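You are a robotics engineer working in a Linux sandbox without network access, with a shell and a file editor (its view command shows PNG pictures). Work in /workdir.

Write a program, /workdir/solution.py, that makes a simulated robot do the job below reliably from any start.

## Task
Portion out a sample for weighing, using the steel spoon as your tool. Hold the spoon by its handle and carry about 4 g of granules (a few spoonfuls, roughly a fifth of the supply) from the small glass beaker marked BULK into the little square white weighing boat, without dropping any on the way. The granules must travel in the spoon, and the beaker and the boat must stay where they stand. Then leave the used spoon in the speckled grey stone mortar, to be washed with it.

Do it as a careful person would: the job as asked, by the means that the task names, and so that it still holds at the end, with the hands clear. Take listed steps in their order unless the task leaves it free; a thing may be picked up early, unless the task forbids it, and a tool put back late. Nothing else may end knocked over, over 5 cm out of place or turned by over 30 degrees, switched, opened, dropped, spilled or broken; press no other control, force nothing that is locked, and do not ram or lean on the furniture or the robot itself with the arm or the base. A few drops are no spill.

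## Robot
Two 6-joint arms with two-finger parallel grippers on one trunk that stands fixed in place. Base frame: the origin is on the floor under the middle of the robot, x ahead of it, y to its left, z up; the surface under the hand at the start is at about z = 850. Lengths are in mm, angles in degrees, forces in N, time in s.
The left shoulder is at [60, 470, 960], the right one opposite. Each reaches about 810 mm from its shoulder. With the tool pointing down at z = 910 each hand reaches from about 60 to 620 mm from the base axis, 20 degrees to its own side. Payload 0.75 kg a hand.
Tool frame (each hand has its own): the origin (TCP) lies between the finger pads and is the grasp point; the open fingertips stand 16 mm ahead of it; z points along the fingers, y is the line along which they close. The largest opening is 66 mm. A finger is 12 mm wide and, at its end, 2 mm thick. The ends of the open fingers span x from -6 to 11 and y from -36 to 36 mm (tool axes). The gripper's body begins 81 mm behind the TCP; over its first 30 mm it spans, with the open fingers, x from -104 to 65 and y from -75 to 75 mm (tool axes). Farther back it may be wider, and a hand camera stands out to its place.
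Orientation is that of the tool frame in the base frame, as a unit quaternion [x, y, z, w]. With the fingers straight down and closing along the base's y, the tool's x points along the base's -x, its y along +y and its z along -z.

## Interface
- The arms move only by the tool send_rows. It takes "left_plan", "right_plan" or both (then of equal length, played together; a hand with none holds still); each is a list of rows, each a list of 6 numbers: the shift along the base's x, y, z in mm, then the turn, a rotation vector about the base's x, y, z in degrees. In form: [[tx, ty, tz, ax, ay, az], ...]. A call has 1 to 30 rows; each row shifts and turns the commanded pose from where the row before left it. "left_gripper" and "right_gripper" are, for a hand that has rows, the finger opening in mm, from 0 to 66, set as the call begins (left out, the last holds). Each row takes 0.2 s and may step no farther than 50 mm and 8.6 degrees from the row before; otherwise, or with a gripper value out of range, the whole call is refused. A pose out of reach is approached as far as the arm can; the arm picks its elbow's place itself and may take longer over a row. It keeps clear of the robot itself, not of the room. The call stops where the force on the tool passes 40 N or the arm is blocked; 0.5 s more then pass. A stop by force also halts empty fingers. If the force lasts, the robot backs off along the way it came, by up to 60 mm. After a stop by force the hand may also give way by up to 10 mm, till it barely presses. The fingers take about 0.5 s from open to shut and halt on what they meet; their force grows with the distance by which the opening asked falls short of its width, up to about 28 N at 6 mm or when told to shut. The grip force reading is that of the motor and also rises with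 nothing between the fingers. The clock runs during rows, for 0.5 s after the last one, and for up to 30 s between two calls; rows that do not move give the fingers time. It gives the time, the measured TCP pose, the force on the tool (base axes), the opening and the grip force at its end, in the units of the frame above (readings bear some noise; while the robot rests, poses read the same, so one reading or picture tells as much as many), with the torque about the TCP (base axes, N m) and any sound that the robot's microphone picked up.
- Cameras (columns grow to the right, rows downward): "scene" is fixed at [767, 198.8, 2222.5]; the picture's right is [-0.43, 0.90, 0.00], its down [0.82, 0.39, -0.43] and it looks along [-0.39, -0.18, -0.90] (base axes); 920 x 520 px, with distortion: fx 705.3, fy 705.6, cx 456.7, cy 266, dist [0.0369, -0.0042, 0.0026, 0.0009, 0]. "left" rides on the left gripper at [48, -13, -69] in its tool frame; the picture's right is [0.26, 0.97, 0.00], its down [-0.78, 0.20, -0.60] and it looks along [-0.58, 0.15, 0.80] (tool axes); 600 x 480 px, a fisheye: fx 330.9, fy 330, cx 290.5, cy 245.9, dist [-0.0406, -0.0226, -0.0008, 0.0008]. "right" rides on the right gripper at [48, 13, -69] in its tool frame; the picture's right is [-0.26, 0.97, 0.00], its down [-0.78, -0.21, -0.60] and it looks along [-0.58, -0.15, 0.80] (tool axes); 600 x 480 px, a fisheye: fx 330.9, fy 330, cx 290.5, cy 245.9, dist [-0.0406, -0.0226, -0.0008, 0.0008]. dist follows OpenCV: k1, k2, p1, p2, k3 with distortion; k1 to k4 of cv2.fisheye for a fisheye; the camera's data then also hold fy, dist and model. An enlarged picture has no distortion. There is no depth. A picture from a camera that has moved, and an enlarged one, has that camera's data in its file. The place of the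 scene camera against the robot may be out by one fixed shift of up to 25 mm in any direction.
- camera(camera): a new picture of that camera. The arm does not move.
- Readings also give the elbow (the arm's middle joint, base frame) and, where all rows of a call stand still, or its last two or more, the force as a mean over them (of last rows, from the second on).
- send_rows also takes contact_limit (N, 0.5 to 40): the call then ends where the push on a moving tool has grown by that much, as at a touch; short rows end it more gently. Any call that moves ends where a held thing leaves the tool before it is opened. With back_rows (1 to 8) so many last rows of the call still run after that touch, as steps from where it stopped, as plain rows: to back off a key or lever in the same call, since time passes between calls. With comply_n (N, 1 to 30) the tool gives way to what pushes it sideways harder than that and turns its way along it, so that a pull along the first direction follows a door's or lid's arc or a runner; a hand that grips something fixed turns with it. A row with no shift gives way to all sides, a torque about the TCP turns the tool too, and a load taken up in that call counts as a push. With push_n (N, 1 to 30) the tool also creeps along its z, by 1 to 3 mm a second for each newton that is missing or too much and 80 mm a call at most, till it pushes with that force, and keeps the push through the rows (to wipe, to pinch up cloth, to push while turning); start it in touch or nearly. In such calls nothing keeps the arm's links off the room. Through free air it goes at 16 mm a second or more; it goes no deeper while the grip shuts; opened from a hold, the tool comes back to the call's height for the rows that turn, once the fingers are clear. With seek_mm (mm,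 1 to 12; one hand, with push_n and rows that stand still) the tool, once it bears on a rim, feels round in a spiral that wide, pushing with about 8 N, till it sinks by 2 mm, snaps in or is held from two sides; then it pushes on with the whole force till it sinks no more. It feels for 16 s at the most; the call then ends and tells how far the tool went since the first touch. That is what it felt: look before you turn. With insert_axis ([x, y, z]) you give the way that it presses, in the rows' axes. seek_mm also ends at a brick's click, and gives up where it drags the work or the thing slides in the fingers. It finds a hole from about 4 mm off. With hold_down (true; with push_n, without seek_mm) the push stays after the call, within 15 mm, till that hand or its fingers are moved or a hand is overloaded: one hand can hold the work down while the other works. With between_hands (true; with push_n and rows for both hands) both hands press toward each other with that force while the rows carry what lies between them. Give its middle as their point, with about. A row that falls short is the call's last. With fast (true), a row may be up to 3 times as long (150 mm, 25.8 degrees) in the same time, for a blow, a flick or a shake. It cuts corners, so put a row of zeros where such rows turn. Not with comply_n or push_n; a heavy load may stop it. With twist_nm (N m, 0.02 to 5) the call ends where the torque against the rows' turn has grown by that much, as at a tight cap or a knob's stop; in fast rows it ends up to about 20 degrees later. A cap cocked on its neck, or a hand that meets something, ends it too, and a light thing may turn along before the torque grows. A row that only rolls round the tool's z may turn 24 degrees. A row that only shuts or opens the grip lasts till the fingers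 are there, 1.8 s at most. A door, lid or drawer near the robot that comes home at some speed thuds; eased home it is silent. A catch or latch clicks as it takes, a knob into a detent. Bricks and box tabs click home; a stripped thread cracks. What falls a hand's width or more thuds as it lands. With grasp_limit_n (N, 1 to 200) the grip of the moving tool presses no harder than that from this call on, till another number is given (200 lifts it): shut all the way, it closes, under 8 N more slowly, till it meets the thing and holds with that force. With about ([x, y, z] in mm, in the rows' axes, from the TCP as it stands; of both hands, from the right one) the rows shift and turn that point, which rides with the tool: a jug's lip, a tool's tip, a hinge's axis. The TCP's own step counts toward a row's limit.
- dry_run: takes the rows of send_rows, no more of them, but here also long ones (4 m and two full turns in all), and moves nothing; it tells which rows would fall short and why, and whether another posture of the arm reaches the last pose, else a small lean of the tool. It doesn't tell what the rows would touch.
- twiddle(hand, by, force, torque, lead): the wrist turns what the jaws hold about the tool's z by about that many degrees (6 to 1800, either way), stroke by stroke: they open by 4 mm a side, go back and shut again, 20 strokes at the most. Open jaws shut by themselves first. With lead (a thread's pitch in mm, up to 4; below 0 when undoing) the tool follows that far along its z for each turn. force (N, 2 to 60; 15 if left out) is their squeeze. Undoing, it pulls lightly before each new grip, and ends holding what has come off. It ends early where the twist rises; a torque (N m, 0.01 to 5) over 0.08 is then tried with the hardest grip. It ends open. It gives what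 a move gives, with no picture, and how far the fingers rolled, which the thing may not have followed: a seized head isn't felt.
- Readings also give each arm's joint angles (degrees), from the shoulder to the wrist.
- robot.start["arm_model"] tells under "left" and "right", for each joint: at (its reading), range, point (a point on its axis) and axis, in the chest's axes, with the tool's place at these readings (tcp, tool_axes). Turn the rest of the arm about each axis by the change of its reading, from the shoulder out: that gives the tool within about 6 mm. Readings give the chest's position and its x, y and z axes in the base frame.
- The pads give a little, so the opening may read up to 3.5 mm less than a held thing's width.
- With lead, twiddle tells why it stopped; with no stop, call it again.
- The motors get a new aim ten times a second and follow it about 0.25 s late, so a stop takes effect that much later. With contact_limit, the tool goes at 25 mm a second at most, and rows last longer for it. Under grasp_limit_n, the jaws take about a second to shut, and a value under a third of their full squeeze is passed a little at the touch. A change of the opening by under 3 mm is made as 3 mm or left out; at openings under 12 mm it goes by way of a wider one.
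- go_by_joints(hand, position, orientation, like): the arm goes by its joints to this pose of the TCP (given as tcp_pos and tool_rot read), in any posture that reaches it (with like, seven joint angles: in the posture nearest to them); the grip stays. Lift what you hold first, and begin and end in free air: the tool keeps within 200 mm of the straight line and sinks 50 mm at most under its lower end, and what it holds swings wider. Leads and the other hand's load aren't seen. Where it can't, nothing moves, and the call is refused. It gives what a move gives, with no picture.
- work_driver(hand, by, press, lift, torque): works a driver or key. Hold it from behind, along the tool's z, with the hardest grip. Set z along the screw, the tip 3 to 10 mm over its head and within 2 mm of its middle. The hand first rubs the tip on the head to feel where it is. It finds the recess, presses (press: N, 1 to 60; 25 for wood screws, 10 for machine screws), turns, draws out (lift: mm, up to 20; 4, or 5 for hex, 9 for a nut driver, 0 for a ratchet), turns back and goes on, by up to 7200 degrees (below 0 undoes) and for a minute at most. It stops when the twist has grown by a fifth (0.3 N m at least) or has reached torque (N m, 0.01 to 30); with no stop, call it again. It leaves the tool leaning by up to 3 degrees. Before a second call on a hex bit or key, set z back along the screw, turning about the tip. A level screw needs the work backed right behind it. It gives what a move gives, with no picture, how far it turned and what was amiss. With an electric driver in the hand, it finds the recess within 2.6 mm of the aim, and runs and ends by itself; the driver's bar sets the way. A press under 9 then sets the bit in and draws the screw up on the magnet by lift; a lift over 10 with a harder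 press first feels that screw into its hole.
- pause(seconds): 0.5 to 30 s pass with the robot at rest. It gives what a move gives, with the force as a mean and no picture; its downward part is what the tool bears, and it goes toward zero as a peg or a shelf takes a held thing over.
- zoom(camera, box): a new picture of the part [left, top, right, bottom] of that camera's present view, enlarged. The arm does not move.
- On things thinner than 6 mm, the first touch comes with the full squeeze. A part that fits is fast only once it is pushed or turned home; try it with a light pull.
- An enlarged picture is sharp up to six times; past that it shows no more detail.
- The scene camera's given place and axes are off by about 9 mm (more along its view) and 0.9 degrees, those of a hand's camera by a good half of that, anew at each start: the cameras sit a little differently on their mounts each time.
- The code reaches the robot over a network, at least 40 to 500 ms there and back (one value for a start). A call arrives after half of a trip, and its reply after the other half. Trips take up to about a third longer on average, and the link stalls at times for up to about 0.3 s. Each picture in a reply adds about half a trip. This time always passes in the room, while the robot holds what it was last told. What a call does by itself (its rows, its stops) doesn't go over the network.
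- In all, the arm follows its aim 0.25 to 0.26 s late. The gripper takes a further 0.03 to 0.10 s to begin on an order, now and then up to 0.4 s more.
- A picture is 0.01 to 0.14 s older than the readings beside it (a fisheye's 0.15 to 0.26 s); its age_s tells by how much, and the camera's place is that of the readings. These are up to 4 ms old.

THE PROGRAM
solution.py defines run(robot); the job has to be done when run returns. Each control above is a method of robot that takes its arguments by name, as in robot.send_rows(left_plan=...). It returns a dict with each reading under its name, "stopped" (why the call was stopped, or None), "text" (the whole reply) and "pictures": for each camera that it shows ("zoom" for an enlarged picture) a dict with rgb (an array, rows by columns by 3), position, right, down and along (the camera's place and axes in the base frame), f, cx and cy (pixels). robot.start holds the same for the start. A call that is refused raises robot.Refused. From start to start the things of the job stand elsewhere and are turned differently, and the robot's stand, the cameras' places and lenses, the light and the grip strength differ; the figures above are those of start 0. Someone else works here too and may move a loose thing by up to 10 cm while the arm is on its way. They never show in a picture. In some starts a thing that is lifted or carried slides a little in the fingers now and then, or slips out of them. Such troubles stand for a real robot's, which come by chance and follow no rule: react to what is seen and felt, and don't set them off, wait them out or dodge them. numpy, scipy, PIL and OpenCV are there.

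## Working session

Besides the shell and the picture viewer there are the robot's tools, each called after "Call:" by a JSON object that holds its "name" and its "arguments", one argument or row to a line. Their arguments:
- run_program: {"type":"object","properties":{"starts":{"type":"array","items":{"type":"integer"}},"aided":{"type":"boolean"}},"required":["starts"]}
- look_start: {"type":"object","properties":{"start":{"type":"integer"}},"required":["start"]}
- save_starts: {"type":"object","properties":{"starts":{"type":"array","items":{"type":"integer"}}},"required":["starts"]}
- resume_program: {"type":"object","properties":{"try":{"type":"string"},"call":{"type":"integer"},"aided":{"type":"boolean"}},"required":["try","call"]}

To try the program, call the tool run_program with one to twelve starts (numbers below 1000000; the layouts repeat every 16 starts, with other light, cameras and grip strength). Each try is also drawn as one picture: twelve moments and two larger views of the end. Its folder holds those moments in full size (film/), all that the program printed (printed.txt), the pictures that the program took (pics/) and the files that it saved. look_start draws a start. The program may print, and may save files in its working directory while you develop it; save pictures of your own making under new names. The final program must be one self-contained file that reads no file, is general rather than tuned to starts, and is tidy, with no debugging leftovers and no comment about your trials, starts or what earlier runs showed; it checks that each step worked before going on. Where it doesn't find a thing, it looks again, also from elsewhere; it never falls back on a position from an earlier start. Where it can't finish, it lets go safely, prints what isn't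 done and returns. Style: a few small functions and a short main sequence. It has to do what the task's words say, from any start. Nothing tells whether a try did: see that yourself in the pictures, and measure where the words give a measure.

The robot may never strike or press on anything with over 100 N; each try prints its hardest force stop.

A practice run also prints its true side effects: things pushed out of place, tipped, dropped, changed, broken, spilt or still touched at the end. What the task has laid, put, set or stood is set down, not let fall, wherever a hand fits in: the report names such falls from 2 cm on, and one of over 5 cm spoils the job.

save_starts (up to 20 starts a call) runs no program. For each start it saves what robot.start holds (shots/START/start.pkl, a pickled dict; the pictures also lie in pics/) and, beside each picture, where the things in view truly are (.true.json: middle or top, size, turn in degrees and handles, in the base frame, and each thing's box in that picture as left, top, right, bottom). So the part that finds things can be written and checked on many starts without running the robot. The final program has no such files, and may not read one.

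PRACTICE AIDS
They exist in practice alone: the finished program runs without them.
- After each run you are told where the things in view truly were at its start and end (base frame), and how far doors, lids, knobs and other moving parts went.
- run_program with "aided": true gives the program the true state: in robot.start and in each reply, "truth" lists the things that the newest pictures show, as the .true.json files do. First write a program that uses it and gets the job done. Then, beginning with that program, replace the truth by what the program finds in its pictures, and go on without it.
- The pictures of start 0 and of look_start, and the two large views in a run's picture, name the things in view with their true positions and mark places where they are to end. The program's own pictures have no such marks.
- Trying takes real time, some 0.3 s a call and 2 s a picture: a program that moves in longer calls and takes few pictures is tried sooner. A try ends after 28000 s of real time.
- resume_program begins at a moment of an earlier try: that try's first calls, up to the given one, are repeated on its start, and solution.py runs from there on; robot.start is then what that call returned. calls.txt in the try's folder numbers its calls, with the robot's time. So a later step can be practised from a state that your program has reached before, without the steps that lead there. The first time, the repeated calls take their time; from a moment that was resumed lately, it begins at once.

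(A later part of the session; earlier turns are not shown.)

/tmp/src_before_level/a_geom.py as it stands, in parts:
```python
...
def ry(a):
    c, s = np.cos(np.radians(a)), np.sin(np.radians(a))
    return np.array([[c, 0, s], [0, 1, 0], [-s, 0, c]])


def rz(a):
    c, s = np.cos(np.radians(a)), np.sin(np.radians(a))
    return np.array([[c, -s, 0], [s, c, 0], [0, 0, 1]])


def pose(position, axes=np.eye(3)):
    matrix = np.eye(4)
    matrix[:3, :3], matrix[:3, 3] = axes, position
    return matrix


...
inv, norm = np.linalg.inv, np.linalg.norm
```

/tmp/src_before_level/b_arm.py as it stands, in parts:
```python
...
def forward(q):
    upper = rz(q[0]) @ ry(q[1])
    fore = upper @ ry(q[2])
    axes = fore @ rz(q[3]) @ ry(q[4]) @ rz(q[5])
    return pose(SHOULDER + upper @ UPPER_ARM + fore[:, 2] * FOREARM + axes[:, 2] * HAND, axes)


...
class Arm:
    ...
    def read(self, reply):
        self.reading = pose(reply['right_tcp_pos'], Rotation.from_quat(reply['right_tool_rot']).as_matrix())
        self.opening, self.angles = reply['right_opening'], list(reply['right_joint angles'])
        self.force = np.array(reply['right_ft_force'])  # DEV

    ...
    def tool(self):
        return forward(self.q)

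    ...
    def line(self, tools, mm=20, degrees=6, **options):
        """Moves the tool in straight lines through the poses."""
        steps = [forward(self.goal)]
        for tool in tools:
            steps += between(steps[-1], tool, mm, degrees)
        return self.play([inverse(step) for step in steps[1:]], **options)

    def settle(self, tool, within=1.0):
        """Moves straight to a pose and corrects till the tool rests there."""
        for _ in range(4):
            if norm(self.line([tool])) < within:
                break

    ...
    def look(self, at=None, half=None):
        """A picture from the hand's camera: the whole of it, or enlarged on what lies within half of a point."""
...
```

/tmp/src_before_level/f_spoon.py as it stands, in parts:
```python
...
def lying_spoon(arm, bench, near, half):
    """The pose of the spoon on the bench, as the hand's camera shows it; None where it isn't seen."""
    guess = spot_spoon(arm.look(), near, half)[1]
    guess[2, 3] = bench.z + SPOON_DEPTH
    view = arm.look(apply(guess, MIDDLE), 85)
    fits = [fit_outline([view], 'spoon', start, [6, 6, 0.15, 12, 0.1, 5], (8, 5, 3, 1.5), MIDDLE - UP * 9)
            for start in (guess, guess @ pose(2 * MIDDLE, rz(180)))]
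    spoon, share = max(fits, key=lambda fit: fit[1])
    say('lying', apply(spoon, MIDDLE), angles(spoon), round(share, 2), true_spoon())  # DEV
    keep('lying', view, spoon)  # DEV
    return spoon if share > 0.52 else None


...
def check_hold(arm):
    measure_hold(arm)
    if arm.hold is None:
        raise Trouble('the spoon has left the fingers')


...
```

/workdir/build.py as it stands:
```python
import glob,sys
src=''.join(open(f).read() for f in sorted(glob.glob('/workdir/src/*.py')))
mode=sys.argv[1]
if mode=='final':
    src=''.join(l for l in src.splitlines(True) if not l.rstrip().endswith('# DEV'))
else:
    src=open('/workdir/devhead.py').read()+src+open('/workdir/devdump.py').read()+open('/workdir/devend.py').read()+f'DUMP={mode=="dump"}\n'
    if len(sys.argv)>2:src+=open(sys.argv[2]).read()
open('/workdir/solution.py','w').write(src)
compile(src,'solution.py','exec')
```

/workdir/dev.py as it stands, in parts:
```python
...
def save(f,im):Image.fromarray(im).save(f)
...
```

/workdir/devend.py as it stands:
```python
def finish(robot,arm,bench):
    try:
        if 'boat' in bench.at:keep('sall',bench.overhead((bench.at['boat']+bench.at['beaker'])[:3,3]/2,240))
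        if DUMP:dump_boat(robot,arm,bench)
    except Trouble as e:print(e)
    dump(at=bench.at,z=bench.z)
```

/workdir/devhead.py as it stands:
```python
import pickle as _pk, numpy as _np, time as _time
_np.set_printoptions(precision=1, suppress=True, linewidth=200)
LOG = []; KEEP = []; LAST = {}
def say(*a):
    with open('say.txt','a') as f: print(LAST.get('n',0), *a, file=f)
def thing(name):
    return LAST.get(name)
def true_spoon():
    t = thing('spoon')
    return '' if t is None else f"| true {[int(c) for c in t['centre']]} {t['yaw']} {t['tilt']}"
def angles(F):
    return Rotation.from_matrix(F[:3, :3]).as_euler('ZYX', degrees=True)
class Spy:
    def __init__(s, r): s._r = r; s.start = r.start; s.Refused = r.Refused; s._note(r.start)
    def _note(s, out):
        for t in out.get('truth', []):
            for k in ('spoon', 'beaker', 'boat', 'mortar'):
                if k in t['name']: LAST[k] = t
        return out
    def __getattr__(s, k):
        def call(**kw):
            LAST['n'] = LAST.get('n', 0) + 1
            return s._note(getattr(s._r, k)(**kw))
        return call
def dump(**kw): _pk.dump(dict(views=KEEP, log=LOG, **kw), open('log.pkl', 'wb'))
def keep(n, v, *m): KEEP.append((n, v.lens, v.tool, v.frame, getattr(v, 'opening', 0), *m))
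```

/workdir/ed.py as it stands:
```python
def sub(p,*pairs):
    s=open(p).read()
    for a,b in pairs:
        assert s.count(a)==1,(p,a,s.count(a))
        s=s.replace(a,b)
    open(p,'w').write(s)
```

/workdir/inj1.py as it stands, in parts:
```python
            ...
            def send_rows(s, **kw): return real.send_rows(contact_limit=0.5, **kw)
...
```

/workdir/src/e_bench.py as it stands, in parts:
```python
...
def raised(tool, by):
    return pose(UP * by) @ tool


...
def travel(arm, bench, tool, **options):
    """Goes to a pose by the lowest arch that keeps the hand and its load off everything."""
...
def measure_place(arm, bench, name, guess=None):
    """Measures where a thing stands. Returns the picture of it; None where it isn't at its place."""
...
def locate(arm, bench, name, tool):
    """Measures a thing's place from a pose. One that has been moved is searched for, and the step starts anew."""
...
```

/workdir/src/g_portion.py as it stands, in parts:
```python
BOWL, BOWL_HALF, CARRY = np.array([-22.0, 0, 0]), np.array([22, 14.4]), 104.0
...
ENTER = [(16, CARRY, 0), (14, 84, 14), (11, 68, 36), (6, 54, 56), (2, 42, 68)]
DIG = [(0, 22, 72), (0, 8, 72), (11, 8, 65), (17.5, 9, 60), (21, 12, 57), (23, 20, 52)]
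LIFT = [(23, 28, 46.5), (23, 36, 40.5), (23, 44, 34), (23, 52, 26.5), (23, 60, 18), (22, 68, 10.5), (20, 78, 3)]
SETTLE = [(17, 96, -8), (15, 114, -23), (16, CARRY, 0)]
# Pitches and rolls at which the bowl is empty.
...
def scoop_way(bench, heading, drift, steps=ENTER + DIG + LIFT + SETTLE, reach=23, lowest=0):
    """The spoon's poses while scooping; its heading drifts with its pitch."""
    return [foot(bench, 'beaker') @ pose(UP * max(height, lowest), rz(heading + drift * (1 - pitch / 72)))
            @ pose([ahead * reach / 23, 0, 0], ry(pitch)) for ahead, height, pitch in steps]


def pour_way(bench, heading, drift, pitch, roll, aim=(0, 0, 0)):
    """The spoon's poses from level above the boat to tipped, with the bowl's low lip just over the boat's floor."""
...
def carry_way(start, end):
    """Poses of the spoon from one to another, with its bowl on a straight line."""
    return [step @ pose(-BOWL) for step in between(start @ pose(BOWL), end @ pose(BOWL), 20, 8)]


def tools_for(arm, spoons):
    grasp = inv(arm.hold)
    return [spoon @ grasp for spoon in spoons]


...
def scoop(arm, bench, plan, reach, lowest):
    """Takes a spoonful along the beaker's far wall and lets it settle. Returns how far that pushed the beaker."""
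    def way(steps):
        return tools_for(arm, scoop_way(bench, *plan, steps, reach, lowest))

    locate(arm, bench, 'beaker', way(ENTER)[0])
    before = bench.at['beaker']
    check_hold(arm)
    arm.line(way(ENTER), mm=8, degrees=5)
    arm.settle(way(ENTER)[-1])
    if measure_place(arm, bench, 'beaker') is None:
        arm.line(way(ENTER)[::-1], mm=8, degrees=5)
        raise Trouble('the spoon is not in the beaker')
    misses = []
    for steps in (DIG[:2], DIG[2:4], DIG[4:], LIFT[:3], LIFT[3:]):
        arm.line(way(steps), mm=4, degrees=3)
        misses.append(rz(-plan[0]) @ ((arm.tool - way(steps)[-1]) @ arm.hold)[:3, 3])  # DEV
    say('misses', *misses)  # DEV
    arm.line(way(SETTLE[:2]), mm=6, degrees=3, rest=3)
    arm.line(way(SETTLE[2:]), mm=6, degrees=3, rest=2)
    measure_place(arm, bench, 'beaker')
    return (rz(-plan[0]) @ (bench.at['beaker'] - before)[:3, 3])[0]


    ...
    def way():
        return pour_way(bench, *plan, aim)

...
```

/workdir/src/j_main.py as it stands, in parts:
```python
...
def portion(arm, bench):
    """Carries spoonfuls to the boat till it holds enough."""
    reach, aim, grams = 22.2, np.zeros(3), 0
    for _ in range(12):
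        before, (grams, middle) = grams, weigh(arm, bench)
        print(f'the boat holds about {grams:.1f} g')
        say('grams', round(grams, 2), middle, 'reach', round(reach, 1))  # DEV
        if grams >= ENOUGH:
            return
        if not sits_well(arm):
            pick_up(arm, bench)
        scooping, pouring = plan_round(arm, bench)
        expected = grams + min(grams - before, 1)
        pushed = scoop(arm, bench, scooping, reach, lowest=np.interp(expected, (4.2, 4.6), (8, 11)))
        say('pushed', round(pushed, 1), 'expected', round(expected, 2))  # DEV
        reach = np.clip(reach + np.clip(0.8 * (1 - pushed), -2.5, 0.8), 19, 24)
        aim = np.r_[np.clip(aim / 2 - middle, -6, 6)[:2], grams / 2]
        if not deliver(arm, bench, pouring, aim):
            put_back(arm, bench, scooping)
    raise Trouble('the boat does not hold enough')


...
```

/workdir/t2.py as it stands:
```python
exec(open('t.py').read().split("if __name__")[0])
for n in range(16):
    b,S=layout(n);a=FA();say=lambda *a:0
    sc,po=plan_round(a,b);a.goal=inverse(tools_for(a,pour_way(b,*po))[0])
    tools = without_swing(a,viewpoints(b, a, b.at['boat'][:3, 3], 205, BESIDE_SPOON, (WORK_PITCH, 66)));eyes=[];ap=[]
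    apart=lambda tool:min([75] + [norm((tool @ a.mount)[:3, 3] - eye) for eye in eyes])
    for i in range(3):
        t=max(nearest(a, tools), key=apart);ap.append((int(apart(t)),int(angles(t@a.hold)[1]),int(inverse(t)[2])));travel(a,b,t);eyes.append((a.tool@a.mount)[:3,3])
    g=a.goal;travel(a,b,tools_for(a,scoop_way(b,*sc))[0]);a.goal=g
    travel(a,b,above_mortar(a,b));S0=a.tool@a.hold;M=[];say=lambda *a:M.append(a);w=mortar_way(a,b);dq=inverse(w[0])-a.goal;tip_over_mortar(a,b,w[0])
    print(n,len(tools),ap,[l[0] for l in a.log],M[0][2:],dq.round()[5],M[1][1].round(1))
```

View /workdir/runs/048_start130/shots.png

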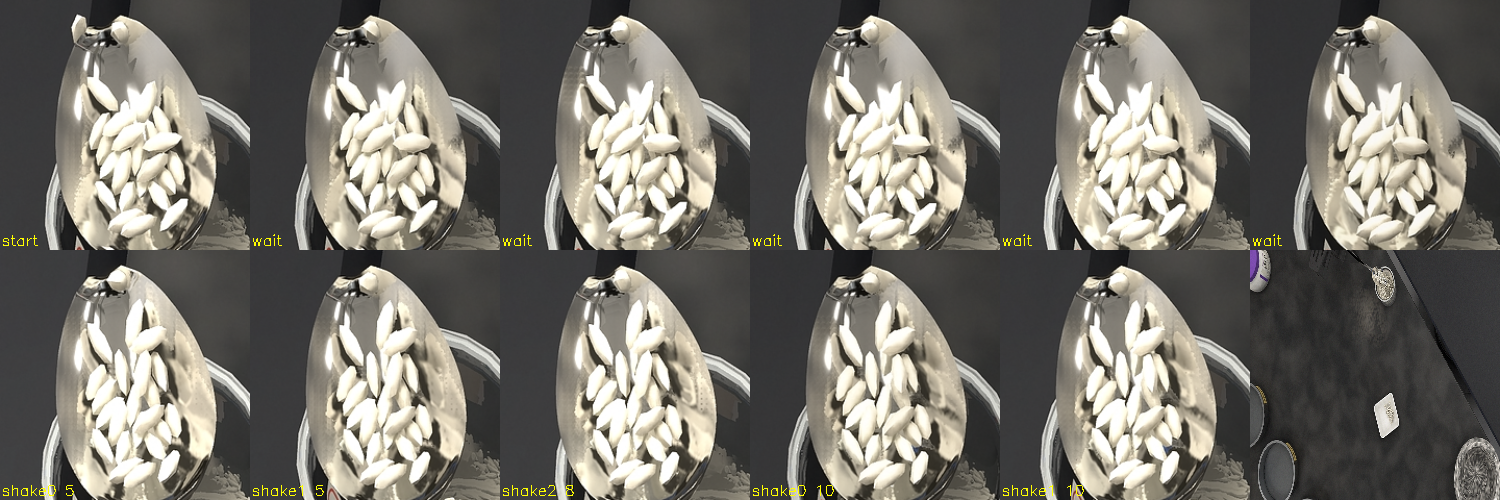

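```bash
cd /workdir && python - <<'E'
from ed import sub
sub('src/g_portion.py',
("SETTLE = [(17, 96, -8), (15, 114, -23), (16, CARRY, 0)]",
 "# Tipped back, the load rolls into the bowl; tipped ahead, what is loose on its rim drops back into the beaker.\nSETTLE = [(17, 96, -8), (15, 114, -23), (8, 95, 9), (10, CARRY, 0)]"),
("""    arm.line(way(SETTLE[:2]), mm=6, degrees=3, rest=3)
    arm.line(way(SETTLE[2:]), mm=6, degrees=3, rest=2)
""","""    for steps, rest in ((SETTLE[:2], 3), (SETTLE[2:3], 18), (SETTLE[3:], 8)):
        arm.line(way(steps), mm=6, degrees=3, rest=rest)
"""))
sub('src/j_main.py',
("reach = np.clip(reach + np.clip(0.8 * (1 - pushed), -2.5, 0.8), 19, 24)","reach = np.clip(reach + np.clip(0.5 * (1.5 - pushed), -1.5, 0.8), 20.5, 24)"))
E
python - <<'E'
exec(open('/workdir/dev.py').read())
im=np.array(Image.open('/workdir/runs/047_start130/scene.png'));save('/workdir/v/a.png',im)
E
python t2.py | cut -c1-120
```

```text
0 19 [(75, 0, 112), (75, 0, 85), (64, 12, 59)] [0, 0, 11, 11, 15, 81] ((120, 56, -75, 24), array([80.73, 22.7 , 19.85]))
1 16 [(75, 0, 85), (75, 11, 63), (75, 11, 97)] [0, 11, 12, 14, 11, 90] ((120, 64, -90, 0), array([85.28, 22.37, 18.74]))
2 18 [(75, 0, 83), (75, 0, 76), (75, 12, 91)] [0, 1, 11, 13, 11, 90] ((120, 64, -90, 0), array([85.28, 22.37, 17.46])) -
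3 16 [(75, 0, 73), (75, 0, 64), (75, 12, 81)] [0, 1, 11, 14, 18, 115] ((60, 64, -165, 0), array([84.42, 21.5 ,  9.04])) 
4 11 [(75, 11, 59), (75, 0, 64), (62, 0, 54)] [11, 11, 2, 0, 18, 102] ((40, 64, 120, 0), array([85.15, 22.23, 13.18])) 5
5 31 [(75, 0, 123), (75, 11, 98), (75, 12, 53)] [0, 11, 13, 12, 18, 81] ((120, 56, -75, 24), array([80.73, 22.7 , 18.38]
6 18 [(75, 0, 101), (75, 11, 70), (75, 12, 108)] [0, 12, 14, 14, 11, 73] ((110, 56, -60, 24), array([80.59, 22.55, 16.83
7 25 [(75, 0, 106), (75, 0, 70), (75, 11, 116)] [0, 0, 13, 14, 11, 66] ((120, 56, -45, 24), array([80.35, 22.32, 15.65])
8 15 [(75, 0, 98), (75, 0, 94), (75, 11, 43)] [0, 1, 11, 11, 11, 112] ((70, 64, -150, 0), array([84.7 , 21.79, 12.61])) 
9 24 [(75, 0, 110), (75, 0, 92), (75, 11, 52)] [0, 0, 11, 11, 11, 81] ((130, 56, -75, 24), array([80.73, 22.7 , 14.47]))
10 12 [(75, 0, 90), (75, 11, 93), (62, 11, 59)] [0, 11, 12, 11, 11, 102] ((90, 64, -120, 0), array([85.13, 22.21, 11.15]
11 29 [(75, 0, 95), (75, 0, 89), (75, 11, 53)] [0, 0, 11, 11, 11, 81] ((120, 56, -75, 24), array([80.73, 22.7 , 14.27]))
12 18 [(75, 0, 90), (75, 0, 84), (75, 12, 99)] [0, 0, 11, 16, 11, 66] ((130, 56, -45, 24), array([80.35, 22.32, 14.22]))
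13 21 [(75, 0, 77), (75, 0, 68), (75, 11, 96)] [0, 1, 11, 15, 11, 90] ((120, 64, -90, 0), array([85.28, 22.37, 17.95])) 
14 21 [(75, 0, 94), (75, 0, 87), (75, 12, 100)] [0, 0, 11, 12, 12, 66] ((130, 56, -45, 24), array([80.35, 22.32, 21.72])
15 9 [(75, 11, 49), (75, 0, 56), (41, 0, 65)] [11, 11, 1, 0, 2, 81] ((110, 56, -75, 24), array([80.73, 22.7 , 15.07])) -
```

View /workdir/v/a.png

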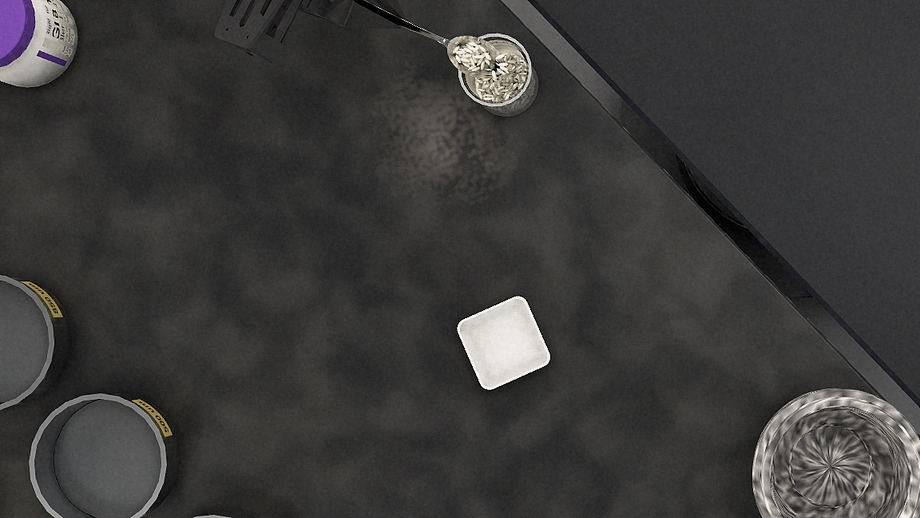

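```bash
cd /workdir && cat > inj3.py <<'E'
_deliver,_scoop,_weigh,_mp=deliver,scoop,weigh,measure_place
CNT={'d':0,'w':0}
def _mode():
    t=LAST.get('beaker');return {406:'drop',244:'slide',294:'back',398:'dropload'}.get(min((406,244,294,398),key=lambda x:abs(x-t['centre'][0])))
def weigh(arm,bench):
    CNT['w']+=1
    if 'mode' not in CNT:CNT['mode']=_mode();say('MODE',CNT['mode'])
    if CNT['w']==3 and CNT['mode']=='drop':
        g=_weigh(arm,bench);say('INJECT drop');bench.robot.send_rows(right_plan=[[0]*6]*3,right_gripper=14);arm.read(bench.robot.send_rows(right_plan=[[0]*6]*4,right_gripper=0));say(true_spoon());return g
    return _weigh(arm,bench)
def deliver(arm,bench,plan,aim):
    CNT['d']+=1
    if CNT['d']==2 and CNT['mode']=='back':
        say('INJECT back');arm.line(tools_for(arm, carry_way(forward(arm.goal) @ arm.hold, pour_way(bench,*plan,aim)[0])), mm=10, degrees=3, rest=2);return False
    return _deliver(arm,bench,plan,aim)
def scoop(arm,bench,plan,reach,lowest):
    if CNT['d']==1 and CNT['mode']=='slide' and 's' not in CNT:
        CNT['s']=1;say('INJECT slide');S=arm.tool@arm.hold
        spot=pose([400,-300,bench.z+30],rz(100)@ry(25));travel(arm,bench,spot@inv(arm.hold));arm.line([raised(spot,-42)@inv(arm.hold)],mm=4,touching=True);arm.line([raised(spot,40)@inv(arm.hold)],touching=True)
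    return _scoop(arm,bench,plan,reach,lowest)
E
python build.py dev inj3.py
```

```text
(no output)
```

Call:
{"name": "run_program", "arguments": {
  "starts": [129,130,131],
  "aided": true
}}

```text
start 129: the program ran to its end; ended at 576 s after 270 calls; force stops 0; side effects: scoop on the floor; scoop was dropped, not set down; picture: runs/049_start129/film.png
truly, at the start (base frame, mm): sampling spoon middle [345.0, -227.0, 857.0], turned -76.0 degrees; beaker middle [406.0, -67.0, 886.0], turned -26.0 degrees; weighing boat middle [291.0, 24.0, 858.0], turned -179.0 degrees; mortar middle [310.0, 231.0, 895.0], turned -164.0 degrees; granulate jar cap middle [548.0, -400.0, 927.0], turned -96.0 degrees
truly, at the end (base frame, mm): sampling spoon middle [286.0, -58.0, 7.0], turned 111.0 degrees; beaker middle [402.0, -63.0, 886.0], turned -26.0 degrees; weighing boat middle [291.0, 24.0, 858.0], turned -179.0 degrees; mortar middle [310.0, 231.0, 895.0], turned -164.0 degrees; bench towel middle [371.0, 798.0, 851.0], its own corners [[250.0, 949.0, 852.0], [258.0, 651.0, 852.0], [482.0, 652.0, 851.0], [473.0, 949.0, 851.0]], 100% lying open; blister pouch middle [578.0, 620.0, 854.0], turned -96.0 degrees; release card middle [518.0, -620.0, 851.0], turned -86.0 degrees; marker pen middle [418.0, -820.0, 859.0], turned -60.0 degrees; blister pouch middle [578.0, 730.0, 854.0], turned -91.0 degrees
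truly, parts that move: prep bench fourth drawer slides from 0 (shut) to 380 (open) mm: 0 at the start, 0 to 0 on the way, 0 at the end; prep bench third top drawer slides from 0 (shut) to 380 (open) mm: 0 at the start, 0 to 0 on the way, 0 at the end; prep bench fifth drawer slides from 0 (shut) to 380 (open) mm: 0 at the start, 0 to 0 on the way, 0 at the end
the boat holds about 0.0 g
the boat holds about 1.5 g
the boat holds about 2.3 g
portion: the spoon lies where the hand has no room
the boat holds about 2.3 g
portion: the spoon was not found on the bench
the boat holds about 2.2 g
portion: the spoon was not found on the bench
the boat holds about 2.3 g
portion: the spoon was not found on the bench
the boat holds about 2.2 g
portion: the spoon was not found on the bench
stow: the spoon was not found on the bench
stow: the spoon was not found on the bench
stow: the spoon was not found on the bench
stow: the spoon was not found on the bench
Not done: the boat does not hold about 4 g of granules.
Not done: the spoon is not in the mortar.

start 130: the program ran to its end; ended at 492 s after 246 calls; force stops 1, the hardest at 40 N; side effects: none; picture: runs/049_start130/film.png
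truly, at the start (base frame, mm): sampling spoon middle [407.0, -250.0, 857.0], turned -123.0 degrees; beaker middle [244.0, -156.0, 886.0], turned -32.0 degrees; weighing boat middle [387.0, -2.0, 858.0], turned 160.0 degrees; mortar middle [267.0, 246.0, 895.0], turned -171.0 degrees; granulate jar cap middle [498.0, -450.0, 927.0], turned -96.0 degrees; granulate jar middle [498.0, -450.0, 891.0], turned -96.0 degrees
truly, at the end (base frame, mm): sampling spoon middle [303.0, 226.0, 930.0], turned 150.0 degrees; beaker middle [240.0, -145.0, 886.0], turned -33.0 degrees; weighing boat middle [387.0, -2.0, 858.0], turned 160.0 degrees; mortar middle [267.0, 246.0, 895.0], turned -171.0 degrees; granulate jar cap middle [498.0, -450.0, 927.0], turned -96.0 degrees; bench towel middle [321.0, 748.0, 851.0], its own corners [[200.0, 899.0, 852.0], [208.0, 601.0, 852.0], [432.0, 602.0, 851.0], [423.0, 899.0, 851.0]], 100% lying open; blister pouch middle [528.0, 570.0, 854.0], turned -96.0 degrees; granulate jar middle [498.0, -450.0, 891.0], turned -96.0 degrees; release card middle [468.0, -670.0, 851.0], turned -86.0 degrees; blister pouch middle [528.0, 680.0, 854.0], turned -91.0 degrees; blister pouch middle [528.0, 790.0, 854.0], turned -86.0 degrees; rubber stamp middle [618.0, -620.0, 889.0], turned -90.0 degrees
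truly, parts that move: prep bench fourth drawer slides from 0 (shut) to 380 (open) mm: 0 at the start, 0 to 0 on the way, 0 at the end
the boat holds about 0.0 g
the boat holds about 2.1 g
the boat holds about 2.1 g
the boat holds about 2.7 g
the boat holds about 3.3 g
the boat holds about 4.1 g

start 131: the program ran to its end; ended at 522 s after 223 calls; force stops 0; side effects: none; picture: runs/049_start131/film.png
truly, at the start (base frame, mm): sampling spoon middle [282.0, -270.0, 857.0], turned 113.0 degrees; beaker middle [294.0, -87.0, 886.0], turned -141.0 degrees; weighing boat middle [404.0, 27.0, 858.0], turned -18.0 degrees; mortar middle [413.0, 256.0, 895.0], turned -80.0 degrees; granulate jar cap middle [548.0, -350.0, 927.0], turned -96.0 degrees; granulate jar middle [548.0, -350.0, 891.0], turned -96.0 degrees
truly, at the end (base frame, mm): sampling spoon middle [421.0, 230.0, 922.0], turned 100.0 degrees; beaker middle [289.0, -80.0, 886.0], turned -141.0 degrees; weighing boat middle [404.0, 27.0, 858.0], turned -18.0 degrees; mortar middle [413.0, 256.0, 895.0], turned -80.0 degrees; marker pen middle [418.0, -770.0, 859.0], turned -60.0 degrees; release card middle [518.0, -570.0, 851.0], turned -86.0 degrees; blister pouch middle [578.0, 670.0, 854.0], turned -96.0 degrees; bench towel middle [371.0, 848.0, 851.0], its own corners [[250.0, 999.0, 852.0], [258.0, 701.0, 852.0], [482.0, 702.0, 851.0], [473.0, 999.0, 851.0]], 100% lying open; granulate jar cap middle [548.0, -350.0, 927.0], turned -96.0 degrees; blister pouch middle [578.0, 780.0, 854.0], turned -91.0 degrees; granulate jar middle [548.0, -350.0, 891.0], turned -96.0 degrees
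the boat holds about 0.0 g
the boat holds about 1.4 g
the boat holds about 1.5 g
the boat holds about 2.5 g
the boat holds about 3.1 g
the boat holds about 3.9 g
```

```bash
cd /workdir && sed -n '/INJECT/,+22p' runs/049_start129/say.txt | cut -c1-170; echo; sed -n '/INJECT/,+22p' runs/049_start130/say.txt | cut -c1-190; head -8 runs/049_start130/printed.txt; python rep.py 049
```

```text
135 INJECT drop
137 | true [286, -58, 7] 111.0 13
137 grams 2.25 [-3.3  0.2  0. ] reach 20.9
138 held 8 0.34 open 0.0 pinch [ 0.2  1.3 11.2] [ 0.  -0.8 -2. ] mid [242.8  -8.1 967. ] [90.1 10.7 -2.2] | true [286, -58, 7] 111.0 13
150 lying [234.1  91.3 856.2] [-83.5  -2.7  62.2] 0.6 | true [286, -58, 7] 111.0 13
153 boat [-0.3 -1.   0. ] 0.97 [291.0, 24.0, 858.0]
155 boat [-0.8  1.5 -0.2] 0.96 [291.0, 24.0, 858.0]
157 boat [-0.5 -0.1 -0.1] 0.99 [291.0, 24.0, 858.0]
157 grams 2.27 [-3.4  0.2  0. ] reach 22.2
169 lying [253.9 -79.  860.4] [-99.1  -0.6 -21.5] 0.43 | true [286, -58, 7] 111.0 13
172 boat [0.9 0.6 0. ] 1.0 [291.0, 24.0, 858.0]
174 boat [ 0.8 -1.7  0.2] 1.0 [291.0, 24.0, 858.0]
176 boat [-1.7  1.1 -0.2] 0.97 [291.0, 24.0, 858.0]
176 grams 2.21 [-3.4  0.2  0. ] reach 22.2
188 boat [ 1.4 -1.5  0.2] 1.0 [291.0, 24.0, 858.0]
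190 boat [-1.1  1.7 -0.1] 0.99 [291.0, 24.0, 858.0]
192 boat [-0.4 -0.4 -0.1] 1.0 [291.0, 24.0, 858.0]
192 grams 2.28 [-3.3  0.2  0. ] reach 22.2
204 lying [250.8 -79.5 860.9] [ 87.1   0.3 -10.2] 0.51 | true [286, -58, 7] 111.0 13
207 boat [0.9 0.4 0. ] 0.99 [291.0, 24.0, 858.0]
209 boat [ 0.7 -1.5  0.2] 1.0 [291.0, 24.0, 858.0]
211 boat [-1.5  1.2 -0.1] 0.95 [291.0, 24.0, 858.0]
211 grams 2.21 [-3.3  0.3  0. ] reach 22.2

101 INJECT slide
106 beaker [ 0.2 -0.   0.1] 0.74 [243.0, -153.0, 886.0]
107 held 8 0.73 open 6.2 pinch [ 0.3  1.5 13.9] [ -0.1 -10.8   1. ] mid [ 265.5 -203.5  953.7] [109.8 -10.2  -0.2] | true [263, -203, 955] 111.0 10
110 beaker [-0.3  1.1 -0.1] 0.95 [243.0, -153.0, 886.0]
115 misses [-1.8 -1.6  0.3] [ 0.4 -0.2  1.5] [0.8 0.6 0.3] [ 0.2  0.5 -1.1] [-0.8 -0.7 -0.4]
119 beaker [-1.  2.  0.] 0.89 [241.0, -150.0, 886.0]
119 pushed 3.3 expected 3.14
121 held 1 0.84 open 6.2 pinch [-0.   1.6 13.2] [  0.  -10.8   0.9] mid [416.7 -60.  950.9] [110.2   0.1  -0.2] | true [413, -57, 952] 111.0 1
122 boat [-1.   0.9 -0. ] 0.71 [387.0, -2.0, 858.0]
127 over 107.0
130 boat [1.  0.2 0.1] 0.96 [387.0, -2.0, 858.0]
132 boat [-1.8 -0.2 -0.1] 1.0 [387.0, -2.0, 858.0]
134 boat [-0.   0.3 -0.1] 1.0 [387.0, -2.0, 858.0]
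134 grams 2.09 [-6.1  1.2  0. ] reach 20.5
135 held 1 0.99 open 5.9 pinch [ 0.4  1.7 13. ] [  0.2 -10.   -0. ] mid [437.1 -71.5 944.9] [ 60.5 -10.3  -0.1] | true [432, -69, 945] 61.0 11
135 plan (120, 0) (110, 0, 80, -90) [16.  16.2 16.9] 134 84
137 beaker [-0.1  0.2  0. ] 0.77 [241.0, -150.0, 886.0]
138 held 8 0.7 open 5.9 pinch [ 0.2  1.7 12.8] [  0.1 -10.2  -0.4] mid [ 270.4 -198.8  951. ] [119.8   0.   -0.2] | true [268, -198, 951] 120.0 3
141 beaker [-0.8  0.4  0. ] 1.0 [241.0, -150.0, 886.0]
146 misses [ 1.  -0.6  0.4] [-0.3 -1.4  1.2] [ 0.3  0.1 -0.3] [-0.2 -0.7 -0.9] [-0.3 -0.1  0.2]
150 beaker [-0.1  1.2  0. ] 0.9 [240.0, -148.0, 886.0]
150 pushed 1.8 expected 2.04
152 held 1 0.81 open 5.9 pinch [ 0.1  1.7 12.5] [ 0.1 -9.6  0.4] mid [414.4 -59.2 952. ] [110.2   0.5   0.6] | true [410, -57, 952] 111.0 3
the boat holds about 0.0 g
the boat holds about 2.1 g
the boat holds about 2.1 g
the boat holds about 2.7 g
the boat holds about 3.3 g
the boat holds about 4.1 g
049_start129 g ['1.51', '2.25', '2.27', '2.21', '2.28', '2.21'] push ['3.2', '2.3'] over 107.0 takes 2 minshare 0.34 chg [] stops 0 strays 0 138:0.34[-1.4  0.3 -1.   0.4  0.  -4.5]
049_start130 g ['2.14', '2.09', '2.73', '3.32', '4.14'] push ['3.7', '3.3', '1.8', '1.9', '1.6'] over 107.0 takes 2 minshare 0.64 chg ['1100'] stops 1 strays 0 107:0.73[  0.6   0.   -0.3   0.  -10.3  -0.2]
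049_start131 g ['1.44', '1.46', '2.54', '3.14', '3.95'] push ['2.7', '2.0', '2.2', '2.2', '1.0'] over 107.0 takes 1 minshare 0.64 chg ['1279'] stops 0 strays 0
```

View /workdir/runs/049_start129/film.png

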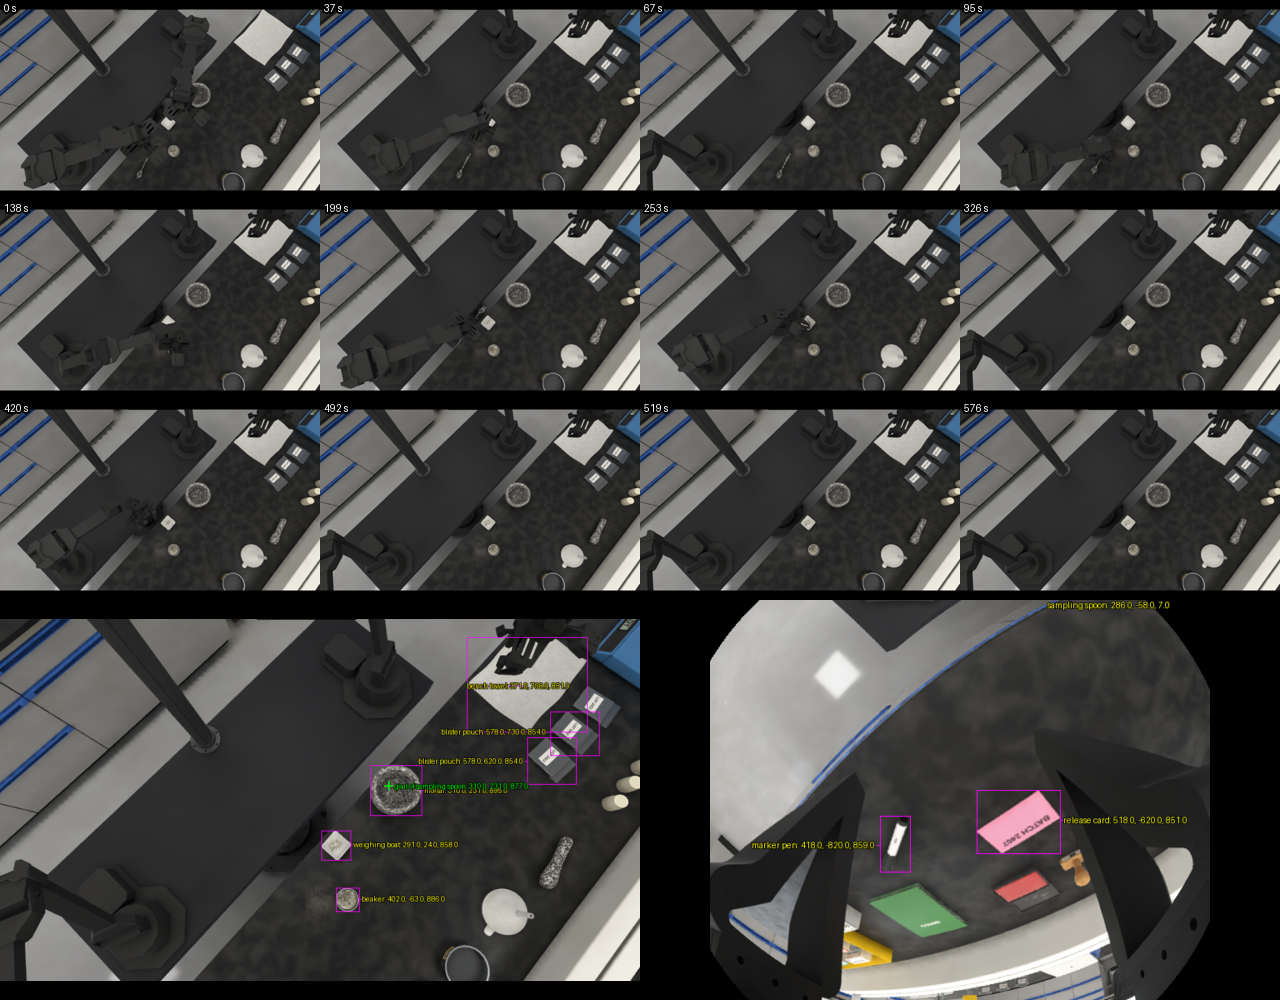

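```bash
cd /workdir && python - <<'E'
from ed import sub
sub('src/f_spoon.py',("    return spoon if share > 0.52 else None","    return spoon if share > 0.52 and spoon[2, 2] > 0.95 else None"))
E
grep -h lying runs/02[6-9]*/say.txt runs/03[01]*/say.txt runs/046*/say.txt | sed 's/.*\] \[//; s/\]//' | awk '{print ($3<0?-$3:$3), $4}' | sort -n | tail -4
cat > inj4.py <<'E'
def scoop(arm, bench, plan, reach, lowest):
    def way(steps):
        return tools_for(arm, scoop_way(bench, *plan, steps, reach, lowest))
    locate(arm, bench, 'beaker', way(ENTER)[0])
    before = bench.at['beaker']
    check_hold(arm)
    arm.line(way(ENTER), mm=8, degrees=5)
    arm.settle(way(ENTER)[-1])
    measure_place(arm, bench, 'beaker');at=bench.at['beaker'];out=[]
    for steps in (DIG[:2], DIG[2:4], DIG[4:5], DIG[5:], LIFT[:3], LIFT[3:]):
        arm.line(way(steps), mm=4, degrees=3)
        tip=(arm.tool@arm.hold)[:3,3];T=way(steps)[-1]
        v=measure_place(arm,bench,'beaker');KEEP.pop();keep('stage',v or arm.look(),arm.tool@arm.hold)
        out.append(((rz(-plan[0])@(bench.at['beaker']-at)[:3,3])[0],(rz(-plan[0])@(tip-bench.at['beaker'][:3,3]))[0],tip[2]-bench.z));bench.at['beaker']=at
    say('stages','reach',round(reach,1),'push',np.array(out)[:,0],'tip',np.array(out)[:,1],'z',np.array(out)[:,2])
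    for steps, rest in ((SETTLE[:2], 3), (SETTLE[2:3], 18), (SETTLE[3:], 8)):
        arm.line(way(steps), mm=6, degrees=3, rest=rest)
    measure_place(arm, bench, 'beaker')
    return (rz(-plan[0]) @ (bench.at['beaker'] - before)[:3, 3])[0]
E
python build.py dev inj4.py
```

```text
28.1 0.39
30.2 0.38
32.7 0.39
62.7 0.21
```

Call:
{"name": "run_program", "arguments": {
  "starts": [130,136,128,137],
  "aided": true
}}

```text
start 130: the program ran to its end; ended at 467 s after 277 calls; force stops 0; side effects: none; picture: runs/050_start130/film.png
truly, at the start (base frame, mm): sampling spoon middle [407.0, -250.0, 857.0], turned -123.0 degrees; beaker middle [244.0, -156.0, 886.0], turned -32.0 degrees; weighing boat middle [387.0, -2.0, 858.0], turned 160.0 degrees; mortar middle [267.0, 246.0, 895.0], turned -171.0 degrees; granulate jar cap middle [498.0, -450.0, 927.0], turned -96.0 degrees; granulate jar middle [498.0, -450.0, 891.0], turned -96.0 degrees
truly, at the end (base frame, mm): sampling spoon middle [287.0, 214.0, 928.0], turned 116.0 degrees; beaker middle [240.0, -148.0, 886.0], turned -31.0 degrees; weighing boat middle [387.0, -2.0, 858.0], turned 160.0 degrees; mortar middle [267.0, 246.0, 895.0], turned -171.0 degrees; bench towel middle [321.0, 748.0, 851.0], its own corners [[200.0, 899.0, 852.0], [208.0, 601.0, 852.0], [432.0, 602.0, 851.0], [423.0, 899.0, 851.0]], 100% lying open; granulate jar cap middle [498.0, -450.0, 927.0], turned -96.0 degrees; blister pouch middle [528.0, 570.0, 854.0], turned -96.0 degrees; granulate jar middle [498.0, -450.0, 891.0], turned -96.0 degrees; blister pouch middle [528.0, 680.0, 854.0], turned -91.0 degrees; release card middle [468.0, -670.0, 851.0], turned -86.0 degrees; blister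 pouch middle [528.0, 790.0, 854.0], turned -86.0 degrees
truly, parts that move: prep bench fourth drawer slides from 0 (shut) to 380 (open) mm: 0 at the start, 0 to 0 on the way, 0 at the end
the boat holds about 0.0 g
the boat holds about 1.4 g
the boat holds about 2.5 g
the boat holds about 3.3 g
the boat holds about 4.0 g

start 136: the program ran to its end; ended at 647 s after 303 calls; force stops 0; side effects: none; picture: runs/050_start136/film.png
truly, at the start (base frame, mm): sampling spoon middle [341.0, -200.0, 857.0], turned 107.0 degrees; beaker middle [447.0, -77.0, 886.0], turned -154.0 degrees; weighing boat middle [321.0, 52.0, 858.0], turned -70.0 degrees; mortar middle [323.0, 266.0, 895.0], turned 101.0 degrees
truly, at the end (base frame, mm): sampling spoon middle [308.0, 252.0, 917.0], turned 58.0 degrees; beaker middle [440.0, -73.0, 886.0], turned -157.0 degrees; weighing boat middle [321.0, 52.0, 858.0], turned -70.0 degrees; mortar middle [323.0, 266.0, 895.0], turned 101.0 degrees; bench towel middle [371.0, 798.0, 851.0], its own corners [[250.0, 949.0, 852.0], [259.0, 651.0, 852.0], [482.0, 652.0, 851.0], [474.0, 948.0, 851.0]], 100% lying open; release card middle [518.0, -620.0, 851.0], turned -86.0 degrees; blister pouch middle [579.0, 620.0, 854.0], turned -96.0 degrees; granulate jar middle [548.0, -400.0, 891.0], turned -96.0 degrees; blister pouch middle [579.0, 730.0, 854.0], turned -91.0 degrees
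truly, parts that move: prep bench fourth drawer slides from 0 (shut) to 380 (open) mm: 0 at the start, 0 to 0 on the way, 0 at the end
the boat holds about 0.0 g
the boat holds about 1.1 g
the boat holds about 2.0 g
the boat holds about 3.4 g
the boat holds about 3.5 g
the boat holds about 4.1 g

start 128: the program ran to its end; ended at 570 s after 261 calls; force stops 0; side effects: none; picture: runs/050_start128/film.png
truly, at the start (base frame, mm): sampling spoon middle [358.0, -390.0, 857.0], turned 176.0 degrees; beaker middle [429.0, -215.0, 886.0], turned -27.0 degrees; weighing boat middle [374.0, -35.0, 858.0], turned 178.0 degrees; mortar middle [368.0, 181.0, 895.0], turned -114.0 degrees; blister pouch middle [578.0, 520.0, 854.0], turned -96.0 degrees; bench towel middle [371.0, 698.0, 851.0], its own corners [[250.0, 849.0, 852.0], [258.0, 551.0, 852.0], [482.0, 552.0, 851.0], [473.0, 849.0, 851.0]], 100% lying open; blister pouch middle [578.0, 630.0, 854.0], turned -91.0 degrees; granulate jar cap middle [548.0, -500.0, 927.0], turned -96.0 degrees; granulate jar middle [548.0, -500.0, 891.0], turned -96.0 degrees; blister pouch middle [578.0, 740.0, 854.0], turned -86.0 degrees
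truly, at the end (base frame, mm): sampling spoon middle [396.0, 149.0, 931.0], turned 132.0 degrees; beaker middle [430.0, -216.0, 886.0], turned -30.0 degrees; weighing boat middle [374.0, -35.0, 858.0], turned 178.0 degrees; mortar middle [368.0, 181.0, 895.0], turned -114.0 degrees; bench towel middle [371.0, 698.0, 851.0], its own corners [[250.0, 849.0, 852.0], [258.0, 551.0, 852.0], [482.0, 552.0, 851.0], [473.0, 849.0, 851.0]], 100% lying open; granulate jar cap middle [548.0, -500.0, 927.0], turned -96.0 degrees; blister pouch middle [578.0, 520.0, 854.0], turned -96.0 degrees; blister pouch middle [578.0, 630.0, 854.0], turned -91.0 degrees; granulate jar middle [548.0, -500.0, 891.0], turned -96.0 degrees; release card middle [518.0, -720.0, 851.0], turned -86.0 degrees; blister pouch middle [578.0, 740.0, 854.0], turned -86.0 degrees
the boat holds about 0.0 g
the boat holds about 1.1 g
the boat holds about 2.1 g
the boat holds about 3.0 g
the boat holds about 3.7 g
the boat holds about 4.1 g

start 137: the program ran to its end; ended at 652 s after 380 calls; force stops 0; side effects: none; picture: runs/050_start137/film.png
truly, at the start (base frame, mm): sampling spoon middle [476.0, -339.0, 857.0], turned 146.0 degrees; beaker middle [440.0, -68.0, 886.0], turned -62.0 degrees; weighing boat middle [284.0, -41.0, 858.0], turned 152.0 degrees; mortar middle [325.0, 215.0, 895.0], turned -122.0 degrees; granulate jar cap middle [548.0, -450.0, 927.0], turned -96.0 degrees; granulate jar middle [548.0, -450.0, 891.0], turned -96.0 degrees
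truly, at the end (base frame, mm): sampling spoon middle [338.0, 176.0, 929.0], turned 106.0 degrees; beaker middle [432.0, -63.0, 886.0], turned -66.0 degrees; weighing boat middle [284.0, -41.0, 858.0], turned 152.0 degrees; mortar middle [325.0, 215.0, 895.0], turned -122.0 degrees; bench towel middle [371.0, 748.0, 851.0], its own corners [[250.0, 899.0, 852.0], [258.0, 601.0, 852.0], [482.0, 602.0, 851.0], [473.0, 899.0, 851.0]], 100% lying open; granulate jar cap middle [548.0, -450.0, 927.0], turned -96.0 degrees; blister pouch middle [578.0, 570.0, 854.0], turned -96.0 degrees; blister pouch middle [578.0, 680.0, 854.0], turned -91.0 degrees; granulate jar middle [548.0, -450.0, 891.0], turned -96.0 degrees; release card middle [518.0, -670.0, 851.0], turned -86.0 degrees
truly, parts that move: prep bench fourth drawer slides from 0 (shut) to 380 (open) mm: 0 at the start, 0 to 0 on the way, 0 at the end; prep bench third top drawer slides from 0 (shut) to 380 (open) mm: 0 at the start, 0 to 0 on the way, 0 at the end
the boat holds about 0.0 g
the boat holds about 0.9 g
the boat holds about 1.7 g
the boat holds about 2.4 g
the boat holds about 3.1 g
the boat holds about 3.0 g
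the boat holds about 3.6 g
the boat holds about 4.0 g
```

```bash
cd /workdir && for r in runs/050*; do echo $r; grep -E "stages|pushed|grams" $r/say.txt | tail -n +2 | cut -d' ' -f2- | sed 's/stages //; s/expected.*//; s/grams \([0-9.]*\).*/g \1/' | paste - - -; done
```

```text
runs/050_start128
reach 22.2 push [0.1 1.2 3.2 5.6 5.9 5.8] tip [ 0.7 14.2 16.4 16.4 16.6 13.2] z [ 9.7  9.2 12.2 20.4 43.1 78.5]	pushed 5.3 	g 1.1
reach 20.7 push [-0.   0.3  1.9  2.7  3.   1.1] tip [ 0.3 14.5 16.5 18.4 18.1 17.5] z [ 7.6  8.  10.4 18.9 44.6 77.7]	pushed 0.8 	g 2.08
reach 21.0 push [ 0.4  0.4  0.4  0.7  0.2 -0.3] tip [-1.1 14.9 19.3 20.9 20.9 17.3] z [ 6.1 10.3 12.  19.4 44.4 78.1]	pushed -0.7 	g 2.97
reach 21.8 push [0.2 0.1 0.4 0.9 1.5 0.7] tip [ 1.1 15.6 19.3 21.3 20.7 17.6] z [ 6.9  8.3 11.6 20.7 44.1 78.2]	pushed 0.2 	g 3.67
reach 22.5 push [0.5 0.2 0.8 2.5 3.  2.5] tip [-0.4 17.1 19.9 20.9 18.5 16.7] z [ 7.4  8.5 10.7 20.1 44.  77.7]	pushed 2.3 	g 4.1
runs/050_start130
reach 22.2 push [1.2 1.4 2.5 2.5 3.  2.3] tip [-0.5 14.6 18.  20.8 19.4 16.9] z [ 7.2  9.3 12.2 19.9 43.  78.1]	pushed 2.8 	g 1.44
reach 21.6 push [ 0.4 -0.4 -0.2  1.3  2.1  1.9] tip [ 1.2 15.4 19.  20.6 20.4 15.9] z [ 8.   9.  11.6 19.5 46.2 77.6]	pushed 2.1 	g 2.53
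reach 21.3 push [ 0.9 -0.8  0.   0.6  2.3  1.9] tip [ 0.9 15.6 18.6 20.3 18.9 16.6] z [ 6.1  9.2 11.8 20.6 43.7 77.8]	pushed 3.5 	g 3.32
reach 20.5 push [1.5 0.3 0.8 0.6 0.9 1. ] tip [-2.7 13.7 17.5 19.5 20.3 16.6] z [ 7.5  8.5 11.6 19.5 43.  77.5]	pushed 0.7 	g 4.03
runs/050_start136
reach 22.2 push [0.4 3.  4.5 4.5 3.8 2.4] tip [-0.3 15.6 17.8 18.9 19.6 14.2] z [10.7  8.  11.5 18.4 44.7 79. ]	pushed 3.4 	g 1.12
reach 21.2 push [-0.1 -0.1 -0.1  0.3 -0.2 -0.7] tip [-0.7 16.1 19.8 20.8 18.9 14.7] z [11.   9.2 10.1 21.7 44.  76.9]	pushed 0.7 	g 1.98
reach 21.6 push [-0.1 -1.1 -0.1  0.3  0.6 -0.4] tip [ 0.7 17.4 20.1 21.  19.8 13.6] z [ 9.2  6.8  9.6 18.  45.5 77.6]	pushed 1.5 	g 3.39
reach 21.6 push [ 0.  -0.  -0.2  0.4  1.2 -1.2] tip [-1.3 17.4 20.  20.9 19.8 14.9] z [10.5 11.1 11.9 19.2 42.1 75.6]	pushed 0.8 	g 3.52
reach 21.9 push [-0.  -0.5  0.2  1.5  1.6  0.5] tip [ 0.8 17.2 20.4 20.9 21.3 16.2] z [ 7.1 12.2 12.8 20.4 41.6 78.1]	pushed 2.3 	g 4.14
runs/050_start137
reach 22.2 push [ 0.5  0.5  0.1  0.5  0.5 -0.2] tip [ 1.5 15.7 19.6 20.5 19.8 14.7] z [ 9.8 10.3 12.2 21.4 44.2 77.9]	pushed 0.2 	g 0.95
reach 22.9 push [0.4 2.2 4.1 4.  3.9 3.9] tip [-0.1 15.1 17.7 19.1 17.3 11.9] z [ 7.4  7.4  8.9 20.4 43.9 77.9]	pushed 3.3 	g 1.71
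reach 22.0 push [-0.5 -0.3  1.9  1.8  1.2  1.6] tip [ 0.5 16.7 18.8 20.6 18.1 12.6] z [ 9.   8.2 11.5 18.6 44.9 78.5]	pushed 2.5 	g 2.44
reach 21.5 push [ 0.  -0.2  0.  -0.2  0.3  0.2] tip [ 0.8 15.5 19.4 20.9 19.4 13.7] z [ 6.8  9.3  9.9 21.5 45.9 78.7]	pushed 0.5 	g 3.06
reach 22.0 push [-0.1 -0.1 -0.5  0.2  0.9  0.1] tip [ 1.1 15.9 20.4 21.8 19.2 14.1] z [ 5.3  8.6 11.  18.1 44.3 77.2]	pushed 0.9 	g 3.04
reach 22.3 push [ 0.5  0.6  0.5  0.4  0.9 -0.3] tip [ 0.  16.3 19.2 21.8 19.6 15.9] z [ 8.5  9.3 11.2 19.6 43.2 77.2]	pushed -0.3 	g 3.58
reach 23.1 push [0.4 0.5 0.1 1.5 1.9 1.2] tip [-0.3 16.1 20.5 20.9 20.6 14.9] z [ 7.  10.4 12.2 19.8 42.7 77.1]	pushed 1.6 	g 3.98
```

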